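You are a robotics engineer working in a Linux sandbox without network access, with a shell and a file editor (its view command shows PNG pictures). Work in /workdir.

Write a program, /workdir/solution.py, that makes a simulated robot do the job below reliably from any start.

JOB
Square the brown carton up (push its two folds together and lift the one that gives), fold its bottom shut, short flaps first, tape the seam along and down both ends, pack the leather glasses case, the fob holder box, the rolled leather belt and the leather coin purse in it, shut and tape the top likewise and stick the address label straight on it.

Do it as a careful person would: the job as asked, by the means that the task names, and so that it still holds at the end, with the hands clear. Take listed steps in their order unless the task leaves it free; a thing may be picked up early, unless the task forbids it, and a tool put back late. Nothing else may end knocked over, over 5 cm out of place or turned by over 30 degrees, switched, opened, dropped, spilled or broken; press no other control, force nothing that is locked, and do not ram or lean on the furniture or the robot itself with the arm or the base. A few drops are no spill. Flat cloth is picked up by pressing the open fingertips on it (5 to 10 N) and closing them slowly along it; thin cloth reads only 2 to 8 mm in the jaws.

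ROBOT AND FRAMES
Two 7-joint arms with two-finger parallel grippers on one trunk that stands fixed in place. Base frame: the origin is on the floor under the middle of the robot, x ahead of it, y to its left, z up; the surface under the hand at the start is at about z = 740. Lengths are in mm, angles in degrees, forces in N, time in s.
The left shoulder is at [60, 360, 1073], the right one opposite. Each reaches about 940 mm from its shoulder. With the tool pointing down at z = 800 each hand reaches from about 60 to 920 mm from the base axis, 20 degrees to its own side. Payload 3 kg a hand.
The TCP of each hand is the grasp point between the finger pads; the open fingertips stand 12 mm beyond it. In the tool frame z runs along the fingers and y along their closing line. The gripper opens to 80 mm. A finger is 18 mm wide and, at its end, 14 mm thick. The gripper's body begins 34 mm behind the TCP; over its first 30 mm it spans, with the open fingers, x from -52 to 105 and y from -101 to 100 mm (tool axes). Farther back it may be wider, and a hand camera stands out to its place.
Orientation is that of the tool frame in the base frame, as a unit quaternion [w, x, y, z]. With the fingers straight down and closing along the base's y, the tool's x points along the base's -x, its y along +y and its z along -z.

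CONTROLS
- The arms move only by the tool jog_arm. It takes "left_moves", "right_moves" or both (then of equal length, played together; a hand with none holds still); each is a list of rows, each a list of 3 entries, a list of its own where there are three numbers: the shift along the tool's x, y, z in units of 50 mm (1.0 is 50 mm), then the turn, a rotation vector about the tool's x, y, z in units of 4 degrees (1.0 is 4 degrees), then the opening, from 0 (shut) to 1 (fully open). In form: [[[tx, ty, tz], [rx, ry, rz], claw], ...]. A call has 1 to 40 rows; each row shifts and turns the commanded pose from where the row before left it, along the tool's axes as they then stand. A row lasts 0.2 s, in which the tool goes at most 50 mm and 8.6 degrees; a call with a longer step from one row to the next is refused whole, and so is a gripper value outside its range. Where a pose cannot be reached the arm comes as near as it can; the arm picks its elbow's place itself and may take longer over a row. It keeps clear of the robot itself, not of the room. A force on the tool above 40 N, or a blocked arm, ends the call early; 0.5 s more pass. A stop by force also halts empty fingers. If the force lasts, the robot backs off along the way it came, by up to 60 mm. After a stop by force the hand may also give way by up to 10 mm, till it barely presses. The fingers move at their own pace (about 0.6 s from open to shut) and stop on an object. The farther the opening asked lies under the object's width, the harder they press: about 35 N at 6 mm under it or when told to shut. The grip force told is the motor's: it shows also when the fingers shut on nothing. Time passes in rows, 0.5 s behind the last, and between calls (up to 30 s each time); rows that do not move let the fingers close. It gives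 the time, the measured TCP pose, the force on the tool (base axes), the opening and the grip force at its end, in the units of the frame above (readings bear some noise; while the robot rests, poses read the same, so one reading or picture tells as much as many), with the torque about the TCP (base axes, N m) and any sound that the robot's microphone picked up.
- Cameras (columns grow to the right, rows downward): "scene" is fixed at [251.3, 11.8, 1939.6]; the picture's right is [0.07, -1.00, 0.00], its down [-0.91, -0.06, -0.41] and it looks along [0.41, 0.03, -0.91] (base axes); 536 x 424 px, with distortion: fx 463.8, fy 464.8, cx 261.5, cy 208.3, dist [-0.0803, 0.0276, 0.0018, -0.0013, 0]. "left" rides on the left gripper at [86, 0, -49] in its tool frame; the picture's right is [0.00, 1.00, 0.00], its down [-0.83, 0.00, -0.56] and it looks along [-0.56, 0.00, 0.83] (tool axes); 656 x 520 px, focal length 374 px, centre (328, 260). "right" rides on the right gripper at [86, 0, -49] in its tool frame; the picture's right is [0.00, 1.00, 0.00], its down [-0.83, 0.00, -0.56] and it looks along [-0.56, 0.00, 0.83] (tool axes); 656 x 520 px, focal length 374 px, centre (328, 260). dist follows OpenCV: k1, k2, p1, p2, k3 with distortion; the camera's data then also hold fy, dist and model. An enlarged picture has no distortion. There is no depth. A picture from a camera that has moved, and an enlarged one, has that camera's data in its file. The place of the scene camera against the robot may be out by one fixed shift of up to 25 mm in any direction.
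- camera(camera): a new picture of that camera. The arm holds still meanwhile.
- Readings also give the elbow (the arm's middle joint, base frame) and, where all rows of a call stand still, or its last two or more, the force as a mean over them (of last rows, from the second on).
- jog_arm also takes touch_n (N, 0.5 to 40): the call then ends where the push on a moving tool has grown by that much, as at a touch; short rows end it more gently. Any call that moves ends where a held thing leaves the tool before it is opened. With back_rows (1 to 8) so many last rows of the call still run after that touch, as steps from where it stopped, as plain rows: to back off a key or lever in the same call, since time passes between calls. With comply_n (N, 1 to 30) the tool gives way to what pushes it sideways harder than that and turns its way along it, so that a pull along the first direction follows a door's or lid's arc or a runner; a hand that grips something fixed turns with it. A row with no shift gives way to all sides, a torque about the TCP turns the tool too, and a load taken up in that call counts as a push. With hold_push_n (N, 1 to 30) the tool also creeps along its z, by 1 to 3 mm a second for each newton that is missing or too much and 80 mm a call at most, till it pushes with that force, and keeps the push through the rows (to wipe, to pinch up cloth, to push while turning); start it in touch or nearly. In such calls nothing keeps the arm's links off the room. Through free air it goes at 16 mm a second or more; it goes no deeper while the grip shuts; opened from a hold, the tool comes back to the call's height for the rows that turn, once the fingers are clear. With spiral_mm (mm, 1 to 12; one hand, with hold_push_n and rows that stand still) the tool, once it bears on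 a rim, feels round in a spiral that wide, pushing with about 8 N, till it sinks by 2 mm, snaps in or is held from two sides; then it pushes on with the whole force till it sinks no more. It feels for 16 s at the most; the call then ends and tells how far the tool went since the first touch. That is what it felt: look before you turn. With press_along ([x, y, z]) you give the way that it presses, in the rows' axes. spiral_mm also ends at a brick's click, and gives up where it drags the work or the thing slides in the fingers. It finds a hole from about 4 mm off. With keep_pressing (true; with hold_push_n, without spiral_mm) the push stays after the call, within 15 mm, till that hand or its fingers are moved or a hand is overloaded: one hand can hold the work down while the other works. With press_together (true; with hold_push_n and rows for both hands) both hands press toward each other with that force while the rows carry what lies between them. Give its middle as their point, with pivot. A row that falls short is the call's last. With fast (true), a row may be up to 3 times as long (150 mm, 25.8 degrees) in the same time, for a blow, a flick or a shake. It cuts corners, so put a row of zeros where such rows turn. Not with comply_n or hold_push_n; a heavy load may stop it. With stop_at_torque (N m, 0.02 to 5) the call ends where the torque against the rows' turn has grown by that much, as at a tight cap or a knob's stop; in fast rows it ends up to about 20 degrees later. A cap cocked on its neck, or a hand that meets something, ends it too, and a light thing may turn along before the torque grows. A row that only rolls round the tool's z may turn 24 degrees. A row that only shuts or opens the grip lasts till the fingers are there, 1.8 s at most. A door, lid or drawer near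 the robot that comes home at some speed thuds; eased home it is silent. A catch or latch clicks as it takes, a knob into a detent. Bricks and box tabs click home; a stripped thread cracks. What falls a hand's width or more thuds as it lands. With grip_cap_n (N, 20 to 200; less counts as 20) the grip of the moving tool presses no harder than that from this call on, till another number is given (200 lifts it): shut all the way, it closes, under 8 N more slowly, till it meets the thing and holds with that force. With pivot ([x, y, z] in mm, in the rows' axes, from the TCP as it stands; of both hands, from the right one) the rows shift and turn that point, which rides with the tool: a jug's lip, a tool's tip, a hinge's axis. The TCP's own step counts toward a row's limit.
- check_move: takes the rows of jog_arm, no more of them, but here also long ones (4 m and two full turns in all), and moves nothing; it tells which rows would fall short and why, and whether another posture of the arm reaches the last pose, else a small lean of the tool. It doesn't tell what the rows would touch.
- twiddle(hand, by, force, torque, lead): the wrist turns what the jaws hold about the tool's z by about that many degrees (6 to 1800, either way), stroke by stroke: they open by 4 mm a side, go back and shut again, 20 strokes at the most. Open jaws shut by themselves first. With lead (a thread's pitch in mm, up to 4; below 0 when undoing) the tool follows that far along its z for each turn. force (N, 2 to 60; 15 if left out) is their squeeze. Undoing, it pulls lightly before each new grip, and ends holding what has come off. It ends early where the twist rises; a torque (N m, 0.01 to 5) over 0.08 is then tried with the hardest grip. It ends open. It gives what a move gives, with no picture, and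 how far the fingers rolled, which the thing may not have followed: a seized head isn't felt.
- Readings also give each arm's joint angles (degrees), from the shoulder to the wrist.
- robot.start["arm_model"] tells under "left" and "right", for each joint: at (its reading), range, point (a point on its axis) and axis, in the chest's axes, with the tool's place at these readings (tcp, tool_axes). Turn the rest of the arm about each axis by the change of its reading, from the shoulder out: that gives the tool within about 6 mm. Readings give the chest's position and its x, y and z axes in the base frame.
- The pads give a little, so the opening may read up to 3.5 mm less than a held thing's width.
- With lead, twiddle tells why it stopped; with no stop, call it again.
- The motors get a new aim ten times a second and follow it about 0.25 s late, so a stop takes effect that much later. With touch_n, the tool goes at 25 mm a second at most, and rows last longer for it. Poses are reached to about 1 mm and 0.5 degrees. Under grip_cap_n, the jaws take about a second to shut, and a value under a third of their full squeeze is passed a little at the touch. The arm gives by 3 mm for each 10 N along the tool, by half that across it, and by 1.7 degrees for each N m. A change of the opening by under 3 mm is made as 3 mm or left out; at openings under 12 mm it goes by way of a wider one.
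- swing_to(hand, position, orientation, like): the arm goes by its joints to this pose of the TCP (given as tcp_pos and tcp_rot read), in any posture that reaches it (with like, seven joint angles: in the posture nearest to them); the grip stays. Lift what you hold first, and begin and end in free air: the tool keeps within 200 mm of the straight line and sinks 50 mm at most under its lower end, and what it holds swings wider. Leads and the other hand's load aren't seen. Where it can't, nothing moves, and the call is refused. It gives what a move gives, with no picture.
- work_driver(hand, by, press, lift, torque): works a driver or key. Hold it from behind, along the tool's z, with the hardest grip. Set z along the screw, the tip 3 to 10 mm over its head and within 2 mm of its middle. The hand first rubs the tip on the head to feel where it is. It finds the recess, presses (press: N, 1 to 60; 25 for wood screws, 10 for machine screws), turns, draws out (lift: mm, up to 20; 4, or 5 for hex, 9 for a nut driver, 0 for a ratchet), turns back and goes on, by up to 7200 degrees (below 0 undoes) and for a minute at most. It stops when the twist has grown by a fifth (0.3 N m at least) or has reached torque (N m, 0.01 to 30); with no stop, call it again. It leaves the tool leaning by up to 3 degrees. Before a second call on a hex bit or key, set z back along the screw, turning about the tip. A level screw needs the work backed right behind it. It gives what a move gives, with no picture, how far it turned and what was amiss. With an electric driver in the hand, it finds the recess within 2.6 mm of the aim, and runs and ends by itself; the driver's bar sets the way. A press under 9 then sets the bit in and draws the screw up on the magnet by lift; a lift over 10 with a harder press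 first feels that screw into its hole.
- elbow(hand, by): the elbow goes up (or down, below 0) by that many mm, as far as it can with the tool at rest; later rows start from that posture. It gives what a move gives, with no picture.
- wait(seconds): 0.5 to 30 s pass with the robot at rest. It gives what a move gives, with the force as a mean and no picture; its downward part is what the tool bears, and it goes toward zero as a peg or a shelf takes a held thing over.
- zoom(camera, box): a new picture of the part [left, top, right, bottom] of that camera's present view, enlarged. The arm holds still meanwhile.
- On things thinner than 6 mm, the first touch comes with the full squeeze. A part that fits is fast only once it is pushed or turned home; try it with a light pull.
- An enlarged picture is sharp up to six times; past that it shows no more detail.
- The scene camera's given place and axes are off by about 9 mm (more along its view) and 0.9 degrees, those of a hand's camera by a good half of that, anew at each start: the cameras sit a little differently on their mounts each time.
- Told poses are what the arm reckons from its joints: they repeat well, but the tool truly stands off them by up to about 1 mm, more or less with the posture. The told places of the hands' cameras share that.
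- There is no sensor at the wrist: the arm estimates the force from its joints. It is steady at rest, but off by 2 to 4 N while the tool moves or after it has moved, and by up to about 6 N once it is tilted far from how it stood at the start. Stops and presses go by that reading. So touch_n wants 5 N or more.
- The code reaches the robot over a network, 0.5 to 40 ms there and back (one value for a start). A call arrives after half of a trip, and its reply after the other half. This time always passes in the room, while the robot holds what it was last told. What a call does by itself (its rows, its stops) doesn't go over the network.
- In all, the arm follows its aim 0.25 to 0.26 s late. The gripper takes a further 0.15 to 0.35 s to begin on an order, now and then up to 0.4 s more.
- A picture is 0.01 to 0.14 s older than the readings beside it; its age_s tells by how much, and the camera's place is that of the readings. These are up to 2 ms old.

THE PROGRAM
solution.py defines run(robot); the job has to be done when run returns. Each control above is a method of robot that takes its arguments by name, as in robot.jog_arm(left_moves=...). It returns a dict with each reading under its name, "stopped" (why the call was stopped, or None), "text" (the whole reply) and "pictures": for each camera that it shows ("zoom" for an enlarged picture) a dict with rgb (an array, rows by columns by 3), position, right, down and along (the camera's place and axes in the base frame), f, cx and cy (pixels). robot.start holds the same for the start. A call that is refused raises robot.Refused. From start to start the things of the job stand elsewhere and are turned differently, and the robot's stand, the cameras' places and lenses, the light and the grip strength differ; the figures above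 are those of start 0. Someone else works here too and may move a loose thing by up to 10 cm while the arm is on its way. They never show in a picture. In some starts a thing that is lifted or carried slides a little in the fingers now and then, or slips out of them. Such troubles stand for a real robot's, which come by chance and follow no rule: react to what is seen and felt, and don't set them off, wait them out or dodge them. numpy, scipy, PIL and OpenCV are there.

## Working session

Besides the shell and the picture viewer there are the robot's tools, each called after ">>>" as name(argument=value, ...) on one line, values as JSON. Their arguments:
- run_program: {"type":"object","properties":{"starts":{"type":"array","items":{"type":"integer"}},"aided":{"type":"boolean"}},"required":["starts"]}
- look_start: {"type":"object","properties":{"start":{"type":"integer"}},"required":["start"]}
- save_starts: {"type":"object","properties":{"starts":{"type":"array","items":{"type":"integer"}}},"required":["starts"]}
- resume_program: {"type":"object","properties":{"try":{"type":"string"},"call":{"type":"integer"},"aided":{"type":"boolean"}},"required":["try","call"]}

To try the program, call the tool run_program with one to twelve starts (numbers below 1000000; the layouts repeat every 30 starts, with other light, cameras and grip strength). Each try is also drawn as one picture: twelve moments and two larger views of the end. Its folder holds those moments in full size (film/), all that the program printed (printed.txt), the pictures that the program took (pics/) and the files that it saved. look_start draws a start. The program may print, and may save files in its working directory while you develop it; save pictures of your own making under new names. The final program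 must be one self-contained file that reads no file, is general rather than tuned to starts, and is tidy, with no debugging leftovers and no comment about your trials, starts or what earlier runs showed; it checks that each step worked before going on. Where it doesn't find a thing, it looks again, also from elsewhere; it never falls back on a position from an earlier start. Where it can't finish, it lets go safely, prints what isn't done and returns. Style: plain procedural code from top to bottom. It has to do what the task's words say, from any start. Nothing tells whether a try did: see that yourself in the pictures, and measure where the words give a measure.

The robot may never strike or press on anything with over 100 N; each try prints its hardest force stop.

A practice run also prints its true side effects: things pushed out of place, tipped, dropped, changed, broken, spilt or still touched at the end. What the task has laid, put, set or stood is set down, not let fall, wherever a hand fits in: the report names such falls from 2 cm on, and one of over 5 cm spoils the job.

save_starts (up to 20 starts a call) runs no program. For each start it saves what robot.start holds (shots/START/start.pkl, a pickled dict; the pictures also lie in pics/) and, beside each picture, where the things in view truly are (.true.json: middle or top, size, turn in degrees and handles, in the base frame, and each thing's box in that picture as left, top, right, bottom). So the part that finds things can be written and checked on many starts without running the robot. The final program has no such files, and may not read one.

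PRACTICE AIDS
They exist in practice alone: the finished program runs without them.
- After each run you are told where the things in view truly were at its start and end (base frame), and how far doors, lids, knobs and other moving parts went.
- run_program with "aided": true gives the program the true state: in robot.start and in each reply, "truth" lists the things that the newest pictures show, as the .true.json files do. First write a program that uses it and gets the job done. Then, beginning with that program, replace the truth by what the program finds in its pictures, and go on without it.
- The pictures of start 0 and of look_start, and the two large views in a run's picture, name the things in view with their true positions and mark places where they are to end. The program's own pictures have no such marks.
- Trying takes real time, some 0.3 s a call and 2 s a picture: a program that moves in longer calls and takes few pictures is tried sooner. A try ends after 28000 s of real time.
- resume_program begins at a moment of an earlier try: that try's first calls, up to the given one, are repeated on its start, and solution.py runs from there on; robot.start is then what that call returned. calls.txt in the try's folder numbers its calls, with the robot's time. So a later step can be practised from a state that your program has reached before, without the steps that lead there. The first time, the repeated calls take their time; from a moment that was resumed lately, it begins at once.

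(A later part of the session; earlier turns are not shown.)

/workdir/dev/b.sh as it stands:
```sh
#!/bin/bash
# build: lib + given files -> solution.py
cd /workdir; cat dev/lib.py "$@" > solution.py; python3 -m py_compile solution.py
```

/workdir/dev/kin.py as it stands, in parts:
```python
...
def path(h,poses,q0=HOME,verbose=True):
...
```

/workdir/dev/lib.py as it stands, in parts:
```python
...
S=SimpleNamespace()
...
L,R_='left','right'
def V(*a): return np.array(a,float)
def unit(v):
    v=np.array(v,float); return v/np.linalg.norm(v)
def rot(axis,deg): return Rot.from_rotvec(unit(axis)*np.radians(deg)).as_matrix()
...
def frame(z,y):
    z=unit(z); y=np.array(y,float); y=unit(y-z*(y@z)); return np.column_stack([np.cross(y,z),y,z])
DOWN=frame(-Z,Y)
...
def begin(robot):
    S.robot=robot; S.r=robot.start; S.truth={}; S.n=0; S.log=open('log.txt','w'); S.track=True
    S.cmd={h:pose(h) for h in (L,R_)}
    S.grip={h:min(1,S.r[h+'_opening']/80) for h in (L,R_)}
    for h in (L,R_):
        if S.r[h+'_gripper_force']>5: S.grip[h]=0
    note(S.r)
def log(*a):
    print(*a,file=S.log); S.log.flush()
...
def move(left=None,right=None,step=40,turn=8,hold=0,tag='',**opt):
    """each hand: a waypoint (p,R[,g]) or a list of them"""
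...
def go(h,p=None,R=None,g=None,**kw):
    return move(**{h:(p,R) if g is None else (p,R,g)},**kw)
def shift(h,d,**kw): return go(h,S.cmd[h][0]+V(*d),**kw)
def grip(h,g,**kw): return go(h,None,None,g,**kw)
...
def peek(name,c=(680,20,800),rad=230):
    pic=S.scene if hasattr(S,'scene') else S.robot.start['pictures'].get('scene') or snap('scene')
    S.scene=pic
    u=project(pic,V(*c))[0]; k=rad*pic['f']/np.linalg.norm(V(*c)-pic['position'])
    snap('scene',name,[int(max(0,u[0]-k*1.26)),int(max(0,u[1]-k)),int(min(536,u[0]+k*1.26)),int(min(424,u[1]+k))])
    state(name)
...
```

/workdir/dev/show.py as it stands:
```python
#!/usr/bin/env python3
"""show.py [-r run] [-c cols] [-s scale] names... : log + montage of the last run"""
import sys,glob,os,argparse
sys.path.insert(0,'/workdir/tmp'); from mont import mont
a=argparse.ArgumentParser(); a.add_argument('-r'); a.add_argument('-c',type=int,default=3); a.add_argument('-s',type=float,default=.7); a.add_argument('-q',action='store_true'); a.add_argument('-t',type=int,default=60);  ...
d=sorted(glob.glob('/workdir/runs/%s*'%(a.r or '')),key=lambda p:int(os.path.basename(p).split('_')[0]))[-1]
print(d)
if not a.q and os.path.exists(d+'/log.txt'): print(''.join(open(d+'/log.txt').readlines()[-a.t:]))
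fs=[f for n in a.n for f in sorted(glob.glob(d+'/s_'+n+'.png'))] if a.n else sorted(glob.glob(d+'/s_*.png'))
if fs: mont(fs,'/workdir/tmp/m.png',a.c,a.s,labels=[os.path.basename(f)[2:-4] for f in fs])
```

```bash
cd /workdir; cat > dev/e4.py <<'E'
def stand_pose(c,yaw,al,psi,back,lam=20,b0=50):
    ey=rot(Z,yaw)@-X; ex=np.cross(ey,Z)
    h=140*np.sin(np.radians(al))+3.5
    beta=np.interp(psi,[0,30,90],[b0,b0-22,0])
    F=V(c[0],c[1],740)+ex*(118-back)+ey*(100-140*np.cos(np.radians(al))-75)
    Q=rot(ey,psi)
    H=F+Q@(-166*ex+(h+1.75)*Z)
    f=rot(ey,psi+beta)@ex; n=np.cross(f,ey)
    z=f*np.cos(np.radians(lam))+ey*np.sin(np.radians(lam))
    return H-f*53,frame(z,n),H-70*ex,f
def run(robot):
    begin(robot)
    peek('0')
    t=S.truth['brown carton']; c=V(*t['centre']); yaw=t['yaw']; al=180-S.truth['back wall']['now']
    p,R,e,f=stand_pose(c,yaw,al,0,0)
    n=R[:,1]; pin=e+f*15+n*8
    move(left=[(S.cmd[L][0]+Z*100,None),((550,400,1000),None)],right=[(S.cmd[R_][0]+Z*120,None),((560,-250,1000),DOWN,.8)])
    move(right=[((560,-200,1000),rot(Z,-90)@DOWN),(pin-R[:,2]*60,R),(pin,R)],tag='in'); peek('1')
    go(R_,p,R,.4,step=8,tag='c'); grip(R_,0,hold=2,tag='g'); peek('2')
    for ps in ([10,20,30],[45,60],[75,90]):
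        move(right=[stand_pose(c,yaw,al,a,a*1.6)[:2] for a in ps],step=20,tag='s%d'%ps[-1]); peek('3_%d'%ps[-1])
    grip(R_,.5,hold=2); shift(R_,[0,-30,80]); shift(R_,[-100,-200,0]); peek('4')
    for n in S.seen:
        if 'wall' in n or 'carton' in n: log(S.truth[n])
E
dev/b.sh dev/e4.py; cd dev; python3 -c "
exec(open('lib.py').read()); exec(open('e4.py').read())
import kin
P=[stand_pose((657,-18),-83,34,a,a*1.6)[:2] for a in (0,30,60,90)]
kin.path('right',[((560,-250,1000),DOWN),((560,-200,1000),rot(Z,-90)@DOWN),(P[0][0]-P[0][1][:,2]*60-Z*40,P[0][1])]+P)"
```

```text
r [ 560 -250 1000] q [ 12  -1   1 131   0  50  12] err 0 marg 43 elb [ 135 -343 1390] wr [ 474 -269 1207]
r [ 560 -200 1000] q [ 15   1   3 128   0  51 108] err 0 marg 11 elb [ 144 -333 1387] wr [ 476 -227 1207]
r [ 553 -143  867] q [-36  45  64 147  28 -33  50] err 40 marg 0 elb [ 304 -448 1272] wr [ 367 -183  989]
r [ 587 -118  864] q [-26  42  55 140  26 -33  56] err 0 marg 0 elb [ 311 -407 1276] wr [ 399 -166  979]
r [ 608 -116  940] q [-19  20  49 135  41  -5  58] err 0 marg 28 elb [ 229 -354 1352] wr [ 438 -164 1079]
r [ 665 -109  976] q [  5  18  17 117  23  28  82] err 0 marg 37 elb [ 230 -322 1349] wr [ 535 -184 1144]
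r [ 725 -101  959] q [10 34  9 89 18 55 90] err 0 marg 29 elb [ 299 -305 1289] wr [ 647 -183 1153]
```

>>> resume_program(try="014_start27", call=25, aided=true)

```text
start 27: the program ran to its end; ended at 63 s after 18 calls; force stops 0; side effects: none; picture: runs/021_start27/film.png
truly, at the start (base frame, mm): brown carton middle [730.0, 90.0, 742.0], turned -90.0 degrees; leather glasses case middle [825.0, 335.0, 761.0], turned -93.0 degrees; brown carton inside top [688.0, 90.0, 813.0], turned -90.0 degrees; fob holder box middle [730.0, 335.0, 763.0], turned -86.0 degrees; rolled leather belt middle [635.0, 385.0, 760.0], turned 120.0 degrees; leather coin purse middle [638.0, 285.0, 757.0], turned -2.0 degrees; address label middle [774.0, -405.0, 815.0], turned -90.0 degrees; brown carton right bottom flap middle [651.0, -80.0, 744.0], turned to -0.0 degrees (shut 90.0, open 0.0); brown carton back bottom flap middle [647.0, -50.0, 751.0], turned to 0.0 degrees (shut 90.0, open 0.0); red tape gun middle [740.0, -249.0, 769.0], turned 0.0 degrees; brown carton back wall middle [731.0, -50.0, 751.0], turned to 178.0 degrees (shut 90.0, open 0.0); brown carton back top flap middle [814.0, -50.0, 751.0], turned to 0.0 degrees (shut 90.0, open 0.0); brown carton left bottom flap middle [651.0, 120.0, 748.0], turned to 0.0 degrees (shut 90.0, open 0.0); brown carton front bottom flap middle [647.0, 90.0, 742.0], turned to 0.0 degrees (shut 90.0, open 0.0); label feeder middle [800.0, -405.0, 777.0], turned -90.0 degrees; order board middle [730.0, 335.0, 743.0], turned -90.0 degrees
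truly, at the end (base frame, mm): brown carton middle [693.0, 1.0, 742.0], turned -66.0 degrees; leather glasses case middle [825.0, 335.0, 761.0], turned -93.0 degrees; brown carton inside top [654.0, -16.0, 813.0], turned -66.0 degrees; fob holder box middle [730.0, 335.0, 763.0], turned -86.0 degrees; rolled leather belt middle [635.0, 385.0, 760.0], turned 120.0 degrees; leather coin purse middle [638.0, 285.0, 757.0], turned -2.0 degrees; address label middle [774.0, -405.0, 815.0], turned -90.0 degrees; brown carton back bottom flap middle [668.0, -145.0, 822.0], turned to -16.7 degrees (shut 90.0, open 0.0); brown carton right bottom flap middle [687.0, -180.0, 775.0], turned to -0.3 degrees (shut 90.0, open 0.0); red tape gun middle [740.0, -250.0, 769.0], turned 0.0 degrees; order board middle [730.0, 335.0, 743.0], turned -90.0 degrees; label feeder middle [800.0, -405.0, 777.0], turned -90.0 degrees; brown carton back wall middle [743.0, -111.0, 812.0], turned to 151.7 degrees (shut 90.0, open 0.0); brown carton right wall middle [760.0, -147.0, 775.0], turned to 28.3 degrees (shut 90.0, open 0.0); brown carton back top flap middle [820.0, -77.0, 812.0], turned to -0.7 degrees (shut 90.0, open 0.0); brown carton right top flap middle [832.0, -114.0, 775.0], turned to 0.6 degrees (shut 90.0, open 0.0)
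truly, parts that move: brown carton right bottom flap turns from 90 (shut) to 0 (open) degrees: -0 at the start, -0.3 to -0 on the way, -0.3 at the end; brown carton back bottom flap turns from 90 (shut) to 0 (open) degrees: 0 at the start, -40.7 to 0 on the way, -16.7 at the end; brown carton back wall turns from 90 (shut) to 0 (open) degrees: 178 at the start, 146.5 to 178 on the way, 151.7 at the end; brown carton back top flap turns from 90 (shut) to 0 (open) degrees: 0 at the start, -2.1 to 0 on the way, -0.7 at the end; brown carton left bottom flap turns from 90 (shut) to 0 (open) degrees: 0 at the start, 0 to 0.4 on the way, 0.4 at the end; brown carton front bottom flap turns from 90 (shut) to 0 (open) degrees: 0 at the start, 0 to 0.9 on the way, 0.9 at the end; brown carton right wall turns from 90 (shut) to 0 (open) degrees: 33.5 at the start, 19.9 to 33.5 on the way, 28.3 at the end; brown carton right top flap turns from 90 (shut) to 0 (open) degrees: 1.4 at the start, 0.6 to 3.7 on the way, 0.6 at the end
```

```bash
cd /workdir; python3 dev/show.py -c 3 -s .7
```

```text
/workdir/runs/021_start27
  ## 2 0 @657,-18,742 y-83.0 t0 bw=146
4 in r (566 -123 816) e(-1 -1 -0|0) F(1 -1 2) o64
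  ## 5 1 @657,-18,742 y-83.0 t0 bw=146
6 c r (586 -120 863) e(-1 -1 -0|0) F(2 -2 0) o32
7 g r (586 -120 863) e(-1 -0 0|1) F(4 -0 2) o4
  ## 8 2 @650,-8,756 y-81.0 t6 bbf=-40 btf=-1 bw=157 rtf=3
9 s30 r (608 -117 940) e(-0 -1 0|0) F(3 -1 2) o3
  ## 10 3_30 @633,-19,802 y-83.0 t29 bbf=-28 btf=-1 bw=149 rtf=3
11 s60 r (664 -110 976) e(-0 -1 -0|0) F(2 1 -0) o3
  ## 12 3_60 @651,-17,832 y-83.0 t44 bbf=-29 btf=-1 bw=149 rtf=3
13 s90 r (724 -103 960) e(-1 -0 1|0) F(1 0 4) o3
  ## 14 3_90 @702,2,832 y-83.0 t51 bbf=-37 btf=-2 bw=160 rtf=3
    !  ['heard: thud']
  ## 18 4 @693,1,742 y-66.0 t0 bbf=-16 bw=151
{'name': 'brown carton', 'centre': [693.0, 1.0, 742.0], 'size': [200.0, 96.0, 4.0], 'yaw': -66.0, 'tilt': 0, 'foot_top_z': [740.0, 744.0]}
{'name': 'brown carton back wall', 'centre': [743.0, -111.0, 812.0], 'moves': 'turns', 'axis': [-0.91, -0.41, 0.0], 'pivot': [785.0, -202.0, 810.0], 'now': 151.7, 'shut_open': [90.0, 0.0]}
{'name': 'brown carton right wall', 'centre': [760.0, -147.0, 775.0], 'moves': 'turns', 'axis': [-0.91, -0.41, 0.0], 'pivot': [734.0, -90.0, 743.0], 'now': 28.3, 'shut_open': [90.0, 0.0]}
```

View /workdir/tmp/m.png

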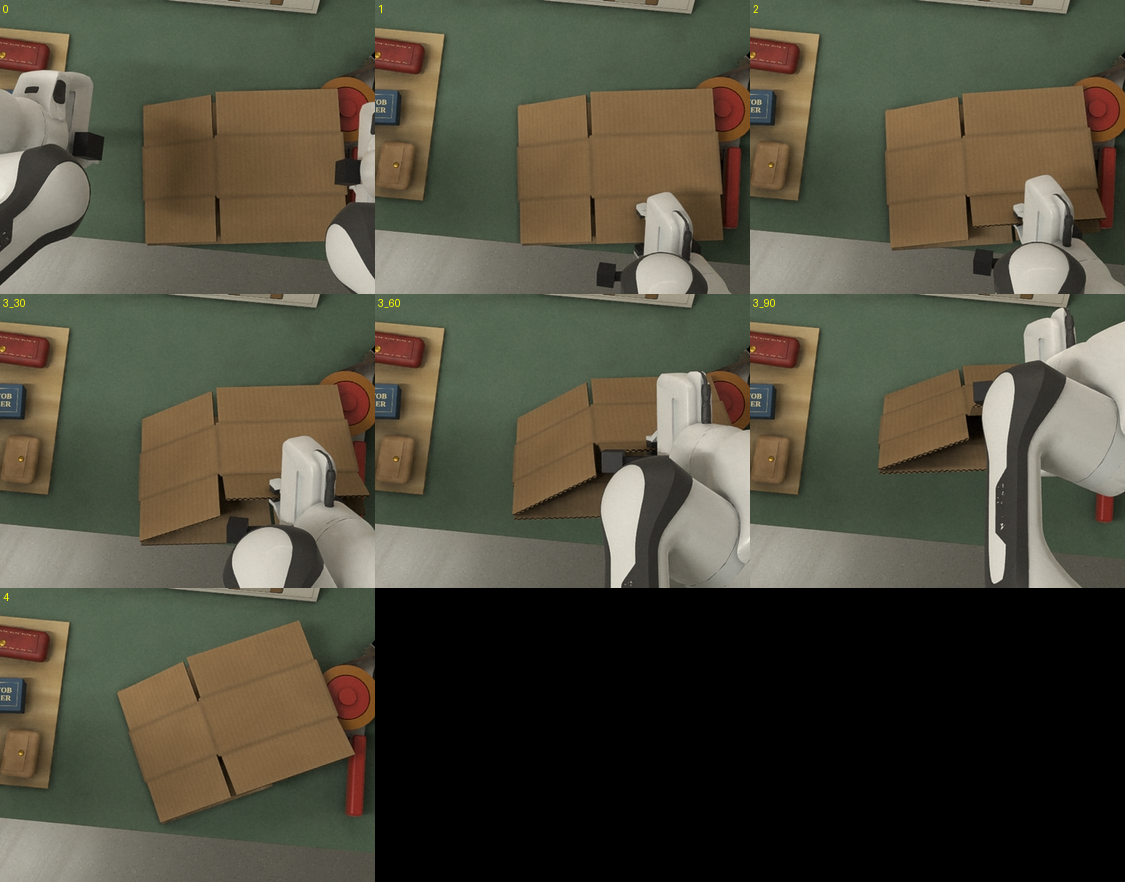

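```bash
cd /workdir; python3 - <<'E'
s=open('dev/e4.py').read()
s=s[:s.index('def run')]+'''def run(robot):
    begin(robot)
    c=V(657,-18,742); yaw=-83; al=34; S.grip[R_]=0
    def at(a,up,b=0):
        p,R,_,f=stand_pose(c,yaw,al,a,a*1.9)
        ey=rot(Z,yaw)@-X; Q=rot(ey,b); H=p+f*53
        return H+Q@(p-H)+Z*up,Q@R
    move(right=[at(45,15),at(60,30)],step=20,tag='s60'); peek('1')
    move(right=[at(75,35),at(90,40)],step=20,tag='s90',hold=3); peek('2')
    move(right=[at(90,40,15)],step=20,tag='s105',hold=3); peek('3')
    move(right=[at(90,0,15)],step=10,tag='dn',hold=3); peek('4')
    grip(R_,.5,hold=2); shift(R_,[10,-20,60]); shift(R_,[-50,-250,0]); peek('5')
    for n in S.seen:
        if 'wall' in n or 'carton' in n: log(S.truth[n])
'''
open('dev/e4b.py','w').write(s)
E
dev/b.sh dev/e4b.py; sed -n 32,37p runs/021_start27/calls.txt
```

```text
32 53.2 s jog_arm
33 53.2 s zoom
34 55.2 s jog_arm
35 55.2 s zoom
36 56.7 s jog_arm
37 56.7 s zoom
```

>>> resume_program(try="021_start27", call=35, aided=true)

```text
start 27: the program ran to its end; ended at 67 s after 13 calls; force stops 0; side effects: none; picture: runs/022_start27/film.png
truly, at the start (base frame, mm): brown carton middle [730.0, 90.0, 742.0], turned -90.0 degrees; leather glasses case middle [825.0, 335.0, 761.0], turned -93.0 degrees; brown carton inside top [688.0, 90.0, 813.0], turned -90.0 degrees; fob holder box middle [730.0, 335.0, 763.0], turned -86.0 degrees; rolled leather belt middle [635.0, 385.0, 760.0], turned 120.0 degrees; leather coin purse middle [638.0, 285.0, 757.0], turned -2.0 degrees; address label middle [774.0, -405.0, 815.0], turned -90.0 degrees; brown carton right bottom flap middle [651.0, -80.0, 744.0], turned to -0.0 degrees (shut 90.0, open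 0.0); brown carton back bottom flap middle [647.0, -50.0, 751.0], turned to 0.0 degrees (shut 90.0, open 0.0); red tape gun middle [740.0, -249.0, 769.0], turned 0.0 degrees; brown carton back wall middle [731.0, -50.0, 751.0], turned to 178.0 degrees (shut 90.0, open 0.0); brown carton back top flap middle [814.0, -50.0, 751.0], turned to 0.0 degrees (shut 90.0, open 0.0); brown carton left bottom flap middle [651.0, 120.0, 748.0], turned to 0.0 degrees (shut 90.0, open 0.0); brown carton front bottom flap middle [647.0, 90.0, 742.0], turned to 0.0 degrees (shut 90.0, open 0.0); label feeder middle [800.0, -405.0, 777.0], turned -90.0 degrees; order board middle [730.0, 335.0, 743.0], turned -90.0 degrees
truly, at the end (base frame, mm): brown carton middle [714.0, 1.0, 742.0], turned -65.0 degrees; leather glasses case middle [825.0, 335.0, 761.0], turned -93.0 degrees; brown carton inside top [676.0, -16.0, 813.0], turned -65.0 degrees; fob holder box middle [730.0, 335.0, 763.0], turned -86.0 degrees; rolled leather belt middle [635.0, 385.0, 760.0], turned 120.0 degrees; leather coin purse middle [638.0, 285.0, 757.0], turned -2.0 degrees; address label middle [774.0, -405.0, 815.0], turned -90.0 degrees; label feeder middle [800.0, -405.0, 777.0], turned -90.0 degrees; red tape gun middle [744.0, -271.0, 769.0], turned -9.0 degrees; brown carton back bottom flap middle [694.0, -148.0, 819.0], turned to -24.6 degrees (shut 90.0, open 0.0); brown carton right bottom flap middle [710.0, -181.0, 771.0], turned to 0.2 degrees (shut 90.0, open 0.0); order board middle [730.0, 335.0, 743.0], turned -90.0 degrees; brown carton back wall middle [767.0, -114.0, 804.0], turned to 155.1 degrees (shut 90.0, open 0.0); brown carton right wall middle [783.0, -148.0, 771.0], turned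 to 24.9 degrees (shut 90.0, open 0.0); brown carton right top flap middle [855.0, -114.0, 772.0], turned to 0.9 degrees (shut 90.0, open 0.0); brown carton back top flap middle [843.0, -79.0, 805.0], turned to -1.1 degrees (shut 90.0, open 0.0)
truly, parts that move: brown carton right bottom flap turns from 90 (shut) to 0 (open) degrees: -0 at the start, -0 to 0.2 on the way, 0.2 at the end; brown carton back bottom flap turns from 90 (shut) to 0 (open) degrees: 0 at the start, -52.9 to 0 on the way, -24.6 at the end; brown carton back wall turns from 90 (shut) to 0 (open) degrees: 178 at the start, 143.3 to 178 on the way, 155.1 at the end; brown carton back top flap turns from 90 (shut) to 0 (open) degrees: 0 at the start, -4.1 to 0 on the way, -1.1 at the end; brown carton left bottom flap turns from 90 (shut) to 0 (open) degrees: 0 at the start, 0 to 0.3 on the way, 0.3 at the end; brown carton front bottom flap turns from 90 (shut) to 0 (open) degrees: 0 at the start, 0 to 0.9 on the way, 0.9 at the end; brown carton right wall turns from 90 (shut) to 0 (open) degrees: 33.5 at the start, 15.1 to 36.7 on the way, 24.9 at the end; brown carton right top flap turns from 90 (shut) to 0 (open) degrees: 1.4 at the start, 0.9 to 6.5 on the way, 0.9 at the end
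```

```bash
cd /workdir; python3 dev/show.py -c 3 -s .7
```

```text
/workdir/runs/022_start27
1 s60 r (647 -112 1006) e(0 -1 -1|0) F(2 1 -2) o3
  ## 3 1 @607,-29,862 y-83.0 t56 bbf=-18 bw=143
4 s90 r (698 -102 1006) e(-1 3 7|0) F(-4 6 15) o3
  ## 5 2 @627,-19,875 y-83.0 t71 bbf=-19 btf=-3 bw=147 rtf=6
6 s105 r (711 -101 1003) e(-1 2 6|0) F(0 6 13) o3
  ## 7 3 @627,-19,876 y-83.0 t71 bbf=-34 btf=-4 bw=148 rtf=6
8 dn r (712 -104 957) e(0 -1 0|1) F(3 -0 1) o3
  ## 9 4 @684,-1,836 y-82.0 t51 bbf=-52 btf=-1 bw=164 rtf=2
  ## 13 5 @714,1,742 y-65.0 t0 bbf=-24 bw=155
{'name': 'brown carton', 'centre': [714.0, 1.0, 742.0], 'size': [200.0, 96.0, 4.0], 'yaw': -65.0, 'tilt': 0, 'foot_top_z': [740.0, 743.0]}
{'name': 'brown carton back wall', 'centre': [767.0, -114.0, 804.0], 'moves': 'turns', 'axis': [-0.91, -0.42, 0.0], 'pivot': [809.0, -205.0, 803.0], 'now': 155.1, 'shut_open': [90.0, 0.0]}
{'name': 'brown carton right wall', 'centre': [783.0, -148.0, 771.0], 'moves': 'turns', 'axis': [-0.91, -0.42, 0.0], 'pivot': [756.0, -89.0, 743.0], 'now': 24.9, 'shut_open': [90.0, 0.0]}
```

View /workdir/tmp/m.png

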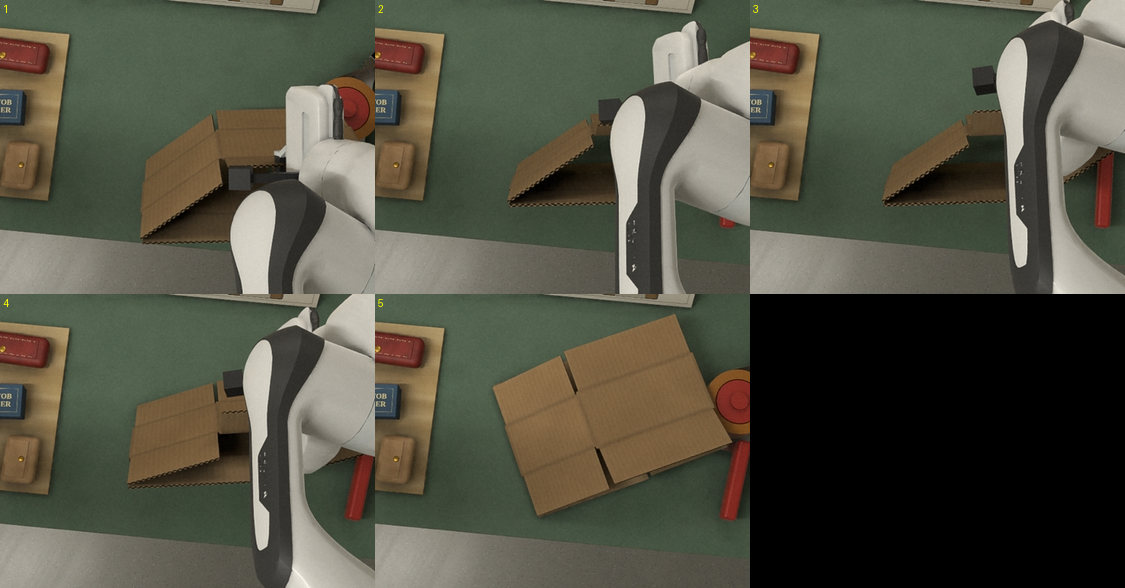

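```bash
cd /workdir; python3 - <<'E'
s=open('dev/e4b.py').read()
s=s.replace("return H+Q@(p-H)+Z*up,Q@R","return H+Q@(p-H)+Z*up+Y*100,Q@R")
s=s.replace("    move(right=[at(45,15)","    move(right=[at(30,20)],step=20)\n    move(right=[at(45,15)")
s=s.replace("at(90,40,15)","at(90,30,5)").replace("at(90,0,15)","at(90,0,5)")
open('dev/e4b.py','w').write(s)
E
dev/b.sh dev/e4b.py
```

```text
(no output)
```

>>> resume_program(try="021_start27", call=35, aided=true)

```text
start 27: the program ran to its end; ended at 69 s after 14 calls; force stops 0; side effects: none; picture: runs/023_start27/film.png
truly, at the start (base frame, mm): brown carton middle [730.0, 90.0, 742.0], turned -90.0 degrees; leather glasses case middle [825.0, 335.0, 761.0], turned -93.0 degrees; brown carton inside top [688.0, 90.0, 813.0], turned -90.0 degrees; fob holder box middle [730.0, 335.0, 763.0], turned -86.0 degrees; rolled leather belt middle [635.0, 385.0, 760.0], turned 120.0 degrees; leather coin purse middle [638.0, 285.0, 757.0], turned -2.0 degrees; address label middle [774.0, -405.0, 815.0], turned -90.0 degrees; brown carton right bottom flap middle [651.0, -80.0, 744.0], turned to -0.0 degrees (shut 90.0, open 0.0); brown carton back bottom flap middle [647.0, -50.0, 751.0], turned to 0.0 degrees (shut 90.0, open 0.0); red tape gun middle [740.0, -249.0, 769.0], turned 0.0 degrees; brown carton back wall middle [731.0, -50.0, 751.0], turned to 178.0 degrees (shut 90.0, open 0.0); brown carton back top flap middle [814.0, -50.0, 751.0], turned to 0.0 degrees (shut 90.0, open 0.0); brown carton left bottom flap middle [651.0, 120.0, 748.0], turned to 0.0 degrees (shut 90.0, open 0.0); brown carton front bottom flap middle [647.0, 90.0, 742.0], turned to 0.0 degrees (shut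 90.0, open 0.0); label feeder middle [800.0, -405.0, 777.0], turned -90.0 degrees; order board middle [730.0, 335.0, 743.0], turned -90.0 degrees
truly, at the end (base frame, mm): brown carton middle [623.0, 87.0, 859.0], turned -83.0 degrees; leather glasses case middle [825.0, 335.0, 761.0], turned -93.0 degrees; brown carton inside top [694.0, 95.0, 901.0], turned -83.0 degrees; fob holder box middle [730.0, 335.0, 763.0], turned -86.0 degrees; rolled leather belt middle [635.0, 385.0, 760.0], turned 120.0 degrees; leather coin purse middle [638.0, 285.0, 757.0], turned -2.0 degrees; address label middle [774.0, -405.0, 815.0], turned -90.0 degrees; brown carton right bottom flap middle [673.0, -71.0, 939.0], turned to -0.0 degrees (shut 90.0, open 0.0); brown carton right wall middle [673.0, -72.0, 859.0], turned to 26.7 degrees (shut 90.0, open 0.0); brown carton back bottom flap middle [712.0, -28.0, 942.0], turned to -13.0 degrees (shut 90.0, open 0.0); red tape gun middle [740.0, -250.0, 769.0], turned 0.0 degrees; brown carton back wall middle [704.0, -29.0, 859.0], turned to 153.3 degrees (shut 90.0, open 0.0); brown carton left bottom flap middle [653.0, 129.0, 939.0], turned to 0.0 degrees (shut 90.0, open 0.0); label feeder middle [800.0, -405.0, 777.0], turned -90.0 degrees; brown carton right top flap middle [674.0, -71.0, 779.0], turned to 1.3 degrees (shut 90.0, open 0.0); order board middle [730.0, 335.0, 743.0], turned -90.0 degrees
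truly, parts that move: brown carton right bottom flap turns from 90 (shut) to 0 (open) degrees: -0 at the start, -0 to -0 on the way, -0 at the end; brown carton back bottom flap turns from 90 (shut) to 0 (open) degrees: 0 at the start, -28.4 to 0 on the way, -13 at the end; brown carton back wall turns from 90 (shut) to 0 (open) degrees: 178 at the start, 142.5 to 178 on the way, 153.3 at the end; brown carton back top flap turns from 90 (shut) to 0 (open) degrees: 0 at the start, -1.7 to 0 on the way, -0.8 at the end; brown carton left bottom flap turns from 90 (shut) to 0 (open) degrees: 0 at the start, 0 to 0 on the way, 0 at the end; brown carton front bottom flap turns from 90 (shut) to 0 (open) degrees: 0 at the start, 0 to 0.9 on the way, 0.9 at the end; brown carton right wall turns from 90 (shut) to 0 (open) degrees: 30.2 at the start, 25.2 to 37.5 on the way, 26.7 at the end; brown carton left wall turns from 90 (shut) to 0 (open) degrees: 30.2 at the start, 25.2 to 37.5 on the way, 26.7 at the end
```

```bash
cd /workdir; python3 dev/show.py -c 3 -s .6
```

```text
/workdir/runs/023_start27
2 s60 r (647 -12 1006) e(0 -1 -0|1) F(1 0 0) o3
  ## 4 1 @605,71,862 y-83.0 t57 bbf=-17 bw=142
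5 s90 r (699 -6 998) e(0 -1 -1|0) F(3 -0 -1) o3
  ## 6 2 @618,72,869 y-83.0 t72 bbf=-17 bw=142
7 s105 r (703 -5 988) e(0 -1 -0|0) F(3 0 -2) o3
  ## 8 3 @612,71,866 y-83.0 t78 bbf=-17 bw=142
9 dn r (704 -5 964) e(1 -1 5|0) F(4 -2 11) o3
  ## 10 4 @622,87,859 y-83.0 t90 bbf=-5 bw=154 ftf=1
  ## 14 5 @623,87,859 y-83.0 t90 bbf=-13 bw=153
{'name': 'brown carton', 'centre': [623.0, 87.0, 859.0], 'size': [200.0, 96.0, 4.0], 'yaw': -83.0, 'tilt': 90, 'foot_top_z': [811.0, 907.0]}
{'name': 'brown carton right wall', 'centre': [673.0, -72.0, 859.0], 'moves': 'turns', 'axis': [0.0, 0.0, 1.0], 'pivot': [636.0, -12.0, 859.0], 'now': 26.7, 'shut_open': [90.0, 0.0]}
{'name': 'brown carton back wall', 'centre': [704.0, -29.0, 859.0], 'moves': 'turns', 'axis': [0.0, 0.0, 1.0], 'pivot': [713.0, -129.0, 859.0], 'now': 153.3, 'shut_open': [90.0, 0.0]}
```

View /workdir/tmp/m.png

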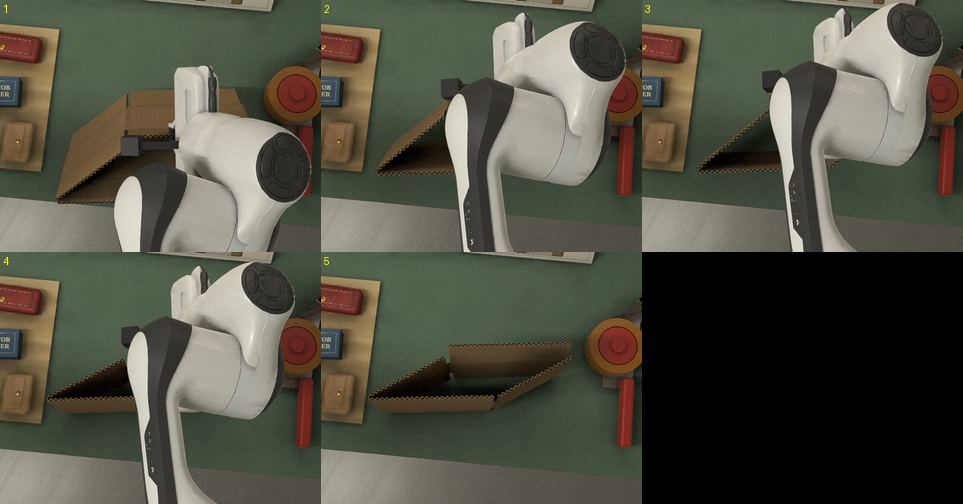

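```bash
cd /workdir; cat > dev/e5.py <<'E'
def sind(a): return np.sin(np.radians(a))
def cosd(a): return np.cos(np.radians(a))
def standing():
    t=S.truth['brown carton']; al=180-S.truth['back wall']['now']
    w=S.truth['back wall']; C=V(*w['pivot']); u=unit(V(*w['centre'])-C)  # roughly C->D
    ey=rot(Z,t['yaw'])@-X
    if ey@u<0: ey=-ey
    ex=np.cross(ey,Z)
    A=V(*t['centre'])+ey*100+ex*1.75
    C=A-ey*(200+140*cosd(al))+ex*140*sind(al)
    b=-ey*cosd(al/2)+ex*sind(al/2)
    return (A+C)/2,np.degrees(np.arctan2(b[0],-b[1])),al
def notch(M,k,al,w,off=0):
    b=rot(Z,k)@-Y; ey=rot(Z,k-al/2)@Y; ex=np.cross(ey,Z)
    d=-ey*(200+140*cosd(al))+ex*140*sind(al)
    pen=(w/2-3.5/cosd(al/2))/np.tan(np.radians(al/2))
    out=[]
    for s in (1,-1):
        z=s*b*cosd(15)-Z*sind(15); R=frame(z,np.cross(z,Z))
        if R[2,0]<0: R=frame(z,-np.cross(z,Z))
        tip=V(M[0],M[1],868)-s*d/2+s*b*(pen-off)
        out.append((tip-R@V(9,0,12),R,w/80))
    return out
def wid(a): return 18 if a<60 else 40 if a<115 else 70
def cycle(top,first=False):
    M,k,al=standing()
    l,r=notch(M,k,al,wid(al),40)
    if first: move(left=(l[0]+Z*130,l[1]),right=(r[0]+Z*130,r[1]))
    move(left=l,right=r); l,r=notch(M,k,al,wid(al),0); move(left=l,right=r,step=10,tag='in' if first else '')
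    M1=V(690,20,0)
    als=np.arange(al,top,6)[1:].tolist()+[top]
    ws=[notch(M+(M1-M)*min(1,(a-al)/30),k*max(0,1-(a-al)/30),a,wid(a)) for a in als]
    move(left=[w[0] for w in ws],right=[w[1] for w in ws],step=4,tag='top',hold=3); peek('%da'%top)
    als=np.arange(top,25,-6)
    for seg in (als[:6],als[6:12]):
        ws=[notch(M1,0,a,wid(top)) for a in seg]
        if ws: move(left=[w[0] for w in ws],right=[w[1] for w in ws],step=6)
    move(left=(S.cmd[L][0]+[0,25,0],None),right=(S.cmd[R_][0]-[0,25,0],None),step=6)
    peek('%db'%top)
def run(robot):
    begin(robot); peek('0')
    for top in (90,110,130,150,165): cycle(top,top==90)
E
dev/b.sh dev/e5.py; tail -1 runs/023_start27/calls.txt
```

```text
49 69.4 s zoom
```

>>> resume_program(try="023_start27", call=49, aided=true)

```text
start 27: the program ran to its end; ended at 112 s after 43 calls; force stops 0; side effects: none; picture: runs/024_start27/film.png
truly, at the start (base frame, mm): brown carton middle [730.0, 90.0, 742.0], turned -90.0 degrees; leather glasses case middle [825.0, 335.0, 761.0], turned -93.0 degrees; brown carton inside top [688.0, 90.0, 813.0], turned -90.0 degrees; fob holder box middle [730.0, 335.0, 763.0], turned -86.0 degrees; rolled leather belt middle [635.0, 385.0, 760.0], turned 120.0 degrees; leather coin purse middle [638.0, 285.0, 757.0], turned -2.0 degrees; address label middle [774.0, -405.0, 815.0], turned -90.0 degrees; brown carton right bottom flap middle [651.0, -80.0, 744.0], turned to -0.0 degrees (shut 90.0, open 0.0); brown carton back bottom flap middle [647.0, -50.0, 751.0], turned to 0.0 degrees (shut 90.0, open 0.0); red tape gun middle [740.0, -249.0, 769.0], turned 0.0 degrees; brown carton back wall middle [731.0, -50.0, 751.0], turned to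 178.0 degrees (shut 90.0, open 0.0); brown carton back top flap middle [814.0, -50.0, 751.0], turned to 0.0 degrees (shut 90.0, open 0.0); brown carton left bottom flap middle [651.0, 120.0, 748.0], turned to 0.0 degrees (shut 90.0, open 0.0); brown carton front bottom flap middle [647.0, 90.0, 742.0], turned to 0.0 degrees (shut 90.0, open 0.0); label feeder middle [800.0, -405.0, 777.0], turned -90.0 degrees; order board middle [730.0, 335.0, 743.0], turned -90.0 degrees
truly, at the end (base frame, mm): brown carton middle [625.0, 90.0, 859.0], turned -86.0 degrees; leather glasses case middle [825.0, 335.0, 761.0], turned -93.0 degrees; brown carton inside top [696.0, 95.0, 901.0], turned -86.0 degrees; fob holder box middle [730.0, 335.0, 763.0], turned -86.0 degrees; rolled leather belt middle [635.0, 385.0, 760.0], turned 120.0 degrees; leather coin purse middle [638.0, 285.0, 757.0], turned -2.0 degrees; address label middle [774.0, -405.0, 815.0], turned -90.0 degrees; brown carton left bottom flap middle [658.0, 131.0, 939.0], turned to 0.0 degrees (shut 90.0, open 0.0); brown carton left wall middle [658.0, 131.0, 859.0], turned to 27.9 degrees (shut 90.0, open 0.0); brown carton right wall middle [668.0, -70.0, 859.0], turned to 27.9 degrees (shut 90.0, open 0.0); brown carton front bottom flap middle [625.0, 90.0, 943.0], turned to 0.9 degrees (shut 90.0, open 0.0); brown carton right bottom flap middle [668.0, -70.0, 939.0], turned to -0.0 degrees (shut 90.0, open 0.0); brown carton right top flap middle [669.0, -70.0, 779.0], turned to 1.3 degrees (shut 90.0, open 0.0); brown carton back wall middle [702.0, -29.0, 859.0], turned to 152.1 degrees (shut 90.0, open 0.0); brown carton left top flap middle [659.0, 132.0, 779.0], turned to -0.4 degrees (shut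 90.0, open 0.0); brown carton back bottom flap middle [710.0, -28.0, 942.0], turned to -13.0 degrees (shut 90.0, open 0.0)
truly, parts that move: brown carton right bottom flap turns from 90 (shut) to 0 (open) degrees: -0 at the start, -0 to -0 on the way, -0 at the end; brown carton back bottom flap turns from 90 (shut) to 0 (open) degrees: 0 at the start, -28.4 to 0 on the way, -13 at the end; brown carton back wall turns from 90 (shut) to 0 (open) degrees: 178 at the start, 142.5 to 178 on the way, 152.1 at the end; brown carton back top flap turns from 90 (shut) to 0 (open) degrees: 0 at the start, -1.7 to 0 on the way, -0.6 at the end; brown carton left bottom flap turns from 90 (shut) to 0 (open) degrees: 0 at the start, 0 to 0 on the way, 0 at the end; brown carton front bottom flap turns from 90 (shut) to 0 (open) degrees: 0 at the start, 0 to 0.9 on the way, 0.9 at the end; brown carton right wall turns from 90 (shut) to 0 (open) degrees: 30.2 at the start, 25.2 to 37.5 on the way, 27.9 at the end; brown carton left wall turns from 90 (shut) to 0 (open) degrees: 30.2 at the start, 25.2 to 37.5 on the way, 27.9 at the end
```

```bash
cd /workdir; python3 dev/show.py -c 4 -s .55
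```

```text
/workdir/runs/024_start27
20  l (609 205 938) e(7 -11 76|9) F(1 0 1) o18
20  r (716 -157 881) e(-10 0 18|3) F(2 -1 2) o18
    !  ['left hand out of reach, approached as far as the arm can: row 1 (row 1: joint 2, 7 at its end (1 is at the shoulder); short by 23.0 mm and 3.0 degrees']
21  l (609 200 931) e(-6 22 68|8) F(-2 -1 0) o18
21  r (715 -149 877) e(3 -29 15|2) F(3 -1 2) o18
    !  ['left hand out of reach, approached as far as the arm can: row 2 (row 2: joint 2, 7 at its end (1 is at the shoulder); short by 9.0 mm and 2.0 degrees)']
22 top l (610 198 927) e(-108 105 65|27) F(-2 -0 -0) o18
22 top r (714 -147 876) e(51 -94 13|18) F(2 -1 2) o18
    !  ['left hand out of reach, approached as far as the arm can: row 2 (row 2: joint 2, 7 at its end (1 is at the shoulder); short by 5.0 mm and 1.0 degrees)']
  ## 23 130a @623,87,859 y-83.0 t90 bbf=-13 bw=153
24  l (613 193 926) e(-100 74 63|28) F(-1 -0 1) o70
24  r (710 -141 875) e(43 -62 12|17) F(2 -0 3) o70
    !  ['left hand out of reach, approached as far as the arm can: row 2 (row 2: joint 2, 7 at its end (1 is at the shoulder); short by 6.0 mm and 2.0 degrees)']
25  l (615 188 924) e(-90 59 61|27) F(0 1 2) o70
25  r (706 -136 874) e(32 -47 11|15) F(3 -0 3) o70
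    !  ['left hand out of reach, approached as far as the arm can: row 2 (row 2: joint 2, 7 at its end (1 is at the shoulder); short by 7.0 mm and 2.0 degrees)']
26  l (615 201 925) e(-1 -12 1|1) F(-1 -1 1) o70
26  r (706 -155 874) e(-0 5 0|0) F(3 0 1) o70
    !  ['left hand out of reach, approached as far as the arm can: row 4 (row 4: joint 2, 7 at its end (1 is at the shoulder); short by 7.0 mm and 1.0 degrees)']
  ## 27 130b @622,88,859 y-84.0 t90 bbf=-13 bw=152
28  l (614 201 922) e(11 -17 60|9) F(0 -1 1) o18
28  r (715 -157 868) e(-8 1 5|2) F(2 -2 0) o18
    !  ['left hand out of reach, approached as far as the arm can: row 1 (row 1: joint 2, 7 at its end (1 is at the shoulder); short by 31.0 mm and 5.0 degrees']
29  l (613 198 918) e(-3 18 56|9) F(1 1 0) o18
29  r (714 -152 867) e(5 -32 4|2) F(3 -2 1) o18
    !  ['left hand out of reach, approached as far as the arm can: row 1 (row 1: joint 2, 7 at its end (1 is at the shoulder); short by 5.0 mm and 1.0 degrees)']
30 top l (614 195 916) e(-105 123 54|28) F(1 -0 1) o18
30 top r (712 -149 866) e(51 -116 4|18) F(3 -2 0) o18
    !  ['left hand out of reach, approached as far as the arm can: row 2 (row 2: joint 2, 7 at its end (1 is at the shoulder); short by 5.0 mm and 1.0 degrees)']
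  ## 31 150a @623,89,859 y-85.0 t90 bbf=-13 bw=152
32  l (616 190 914) e(-100 87 52|28) F(0 -0 -0) o70
32  r (709 -140 866) e(45 -77 4|17) F(3 -2 2) o70
    !  ['left hand out of reach, approached as far as the arm can: row 2 (row 2: joint 2, 7 at its end (1 is at the shoulder); short by 6.0 mm and 2.0 degrees)']
33  l (620 184 914) e(-91 58 51|27) F(-0 -0 1) o70
33  r (705 -135 866) e(35 -48 4|15) F(4 -2 2) o70
    !  ['left hand out of reach, approached as far as the arm can: row 2 (row 2: joint 2, 7 at its end (1 is at the shoulder); short by 6.0 mm and 2.0 degrees)']
34  l (618 198 914) e(-1 -12 1|1) F(2 -1 0) o70
34  r (706 -154 866) e(1 5 -0|0) F(4 -2 2) o70
    !  ['left hand out of reach, approached as far as the arm can: row 4 (row 4: joint 2, 7 at its end (1 is at the shoulder); short by 7.0 mm and 1.0 degrees)']
  ## 35 150b @624,89,859 y-85.0 t90 bbf=-13 bw=152
36  l (618 197 912) e(11 -22 50|10) F(-1 -0 -0) o18
36  r (713 -156 865) e(-8 2 3|2) F(4 -1 1) o18
    !  ['left hand out of reach, approached as far as the arm can: row 1 (row 1: joint 2, 7 at its end (1 is at the shoulder); short by 27.0 mm and 5.0 degrees']
37  l (617 195 910) e(-3 14 47|10) F(-2 -0 1) o18
37  r (712 -151 864) e(4 -30 1|2) F(5 -1 1) o18
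    !  ['left hand out of reach, approached as far as the arm can: row 1 (row 1: joint 2, 7 at its end (1 is at the shoulder); short by 6.0 mm and 2.0 degrees)']
38 top l (617 193 907) e(-102 138 45|28) F(-1 1 2) o18
38 top r (711 -147 864) e(51 -132 1|17) F(5 -1 0) o18
    !  ['left hand out of reach, approached as far as the arm can: row 2 (row 2: joint 2, 7 at its end (1 is at the shoulder); short by 5.0 mm and 2.0 degrees)']
  ## 39 165a @624,90,859 y-86.0 t90 bbf=-13 bw=152
40  l (619 187 906) e(-99 99 44|27) F(-0 0 1) o70
40  r (707 -139 863) e(45 -90 1|16) F(4 -1 -2) o70
    !  ['left hand out of reach, approached as far as the arm can: row 2 (row 2: joint 2, 7 at its end (1 is at the shoulder); short by 6.0 mm and 2.0 degrees)']
41  l (623 181 905) e(-90 62 42|27) F(1 1 0) o70
41  r (704 -132 864) e(37 -53 1|15) F(3 -1 -1) o70
    !  ['left hand out of reach, approached as far as the arm can: row 2 (row 2: joint 2, 7 at its end (1 is at the shoulder); short by 6.0 mm and 2.0 degrees)']
42  l (621 195 906) e(-2 -12 1|1) F(-0 -0 -0) o70
42  r (703 -152 864) e(-0 5 0|0) F(3 -1 1) o70
    !  ['left hand out of reach, approached as far as the arm can: row 4 (row 4: joint 2, 7 at its end (1 is at the shoulder); short by 7.0 mm and 1.0 degrees)']
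  ## 43 165b @625,90,859 y-86.0 t90 bbf=-13 bw=152
```

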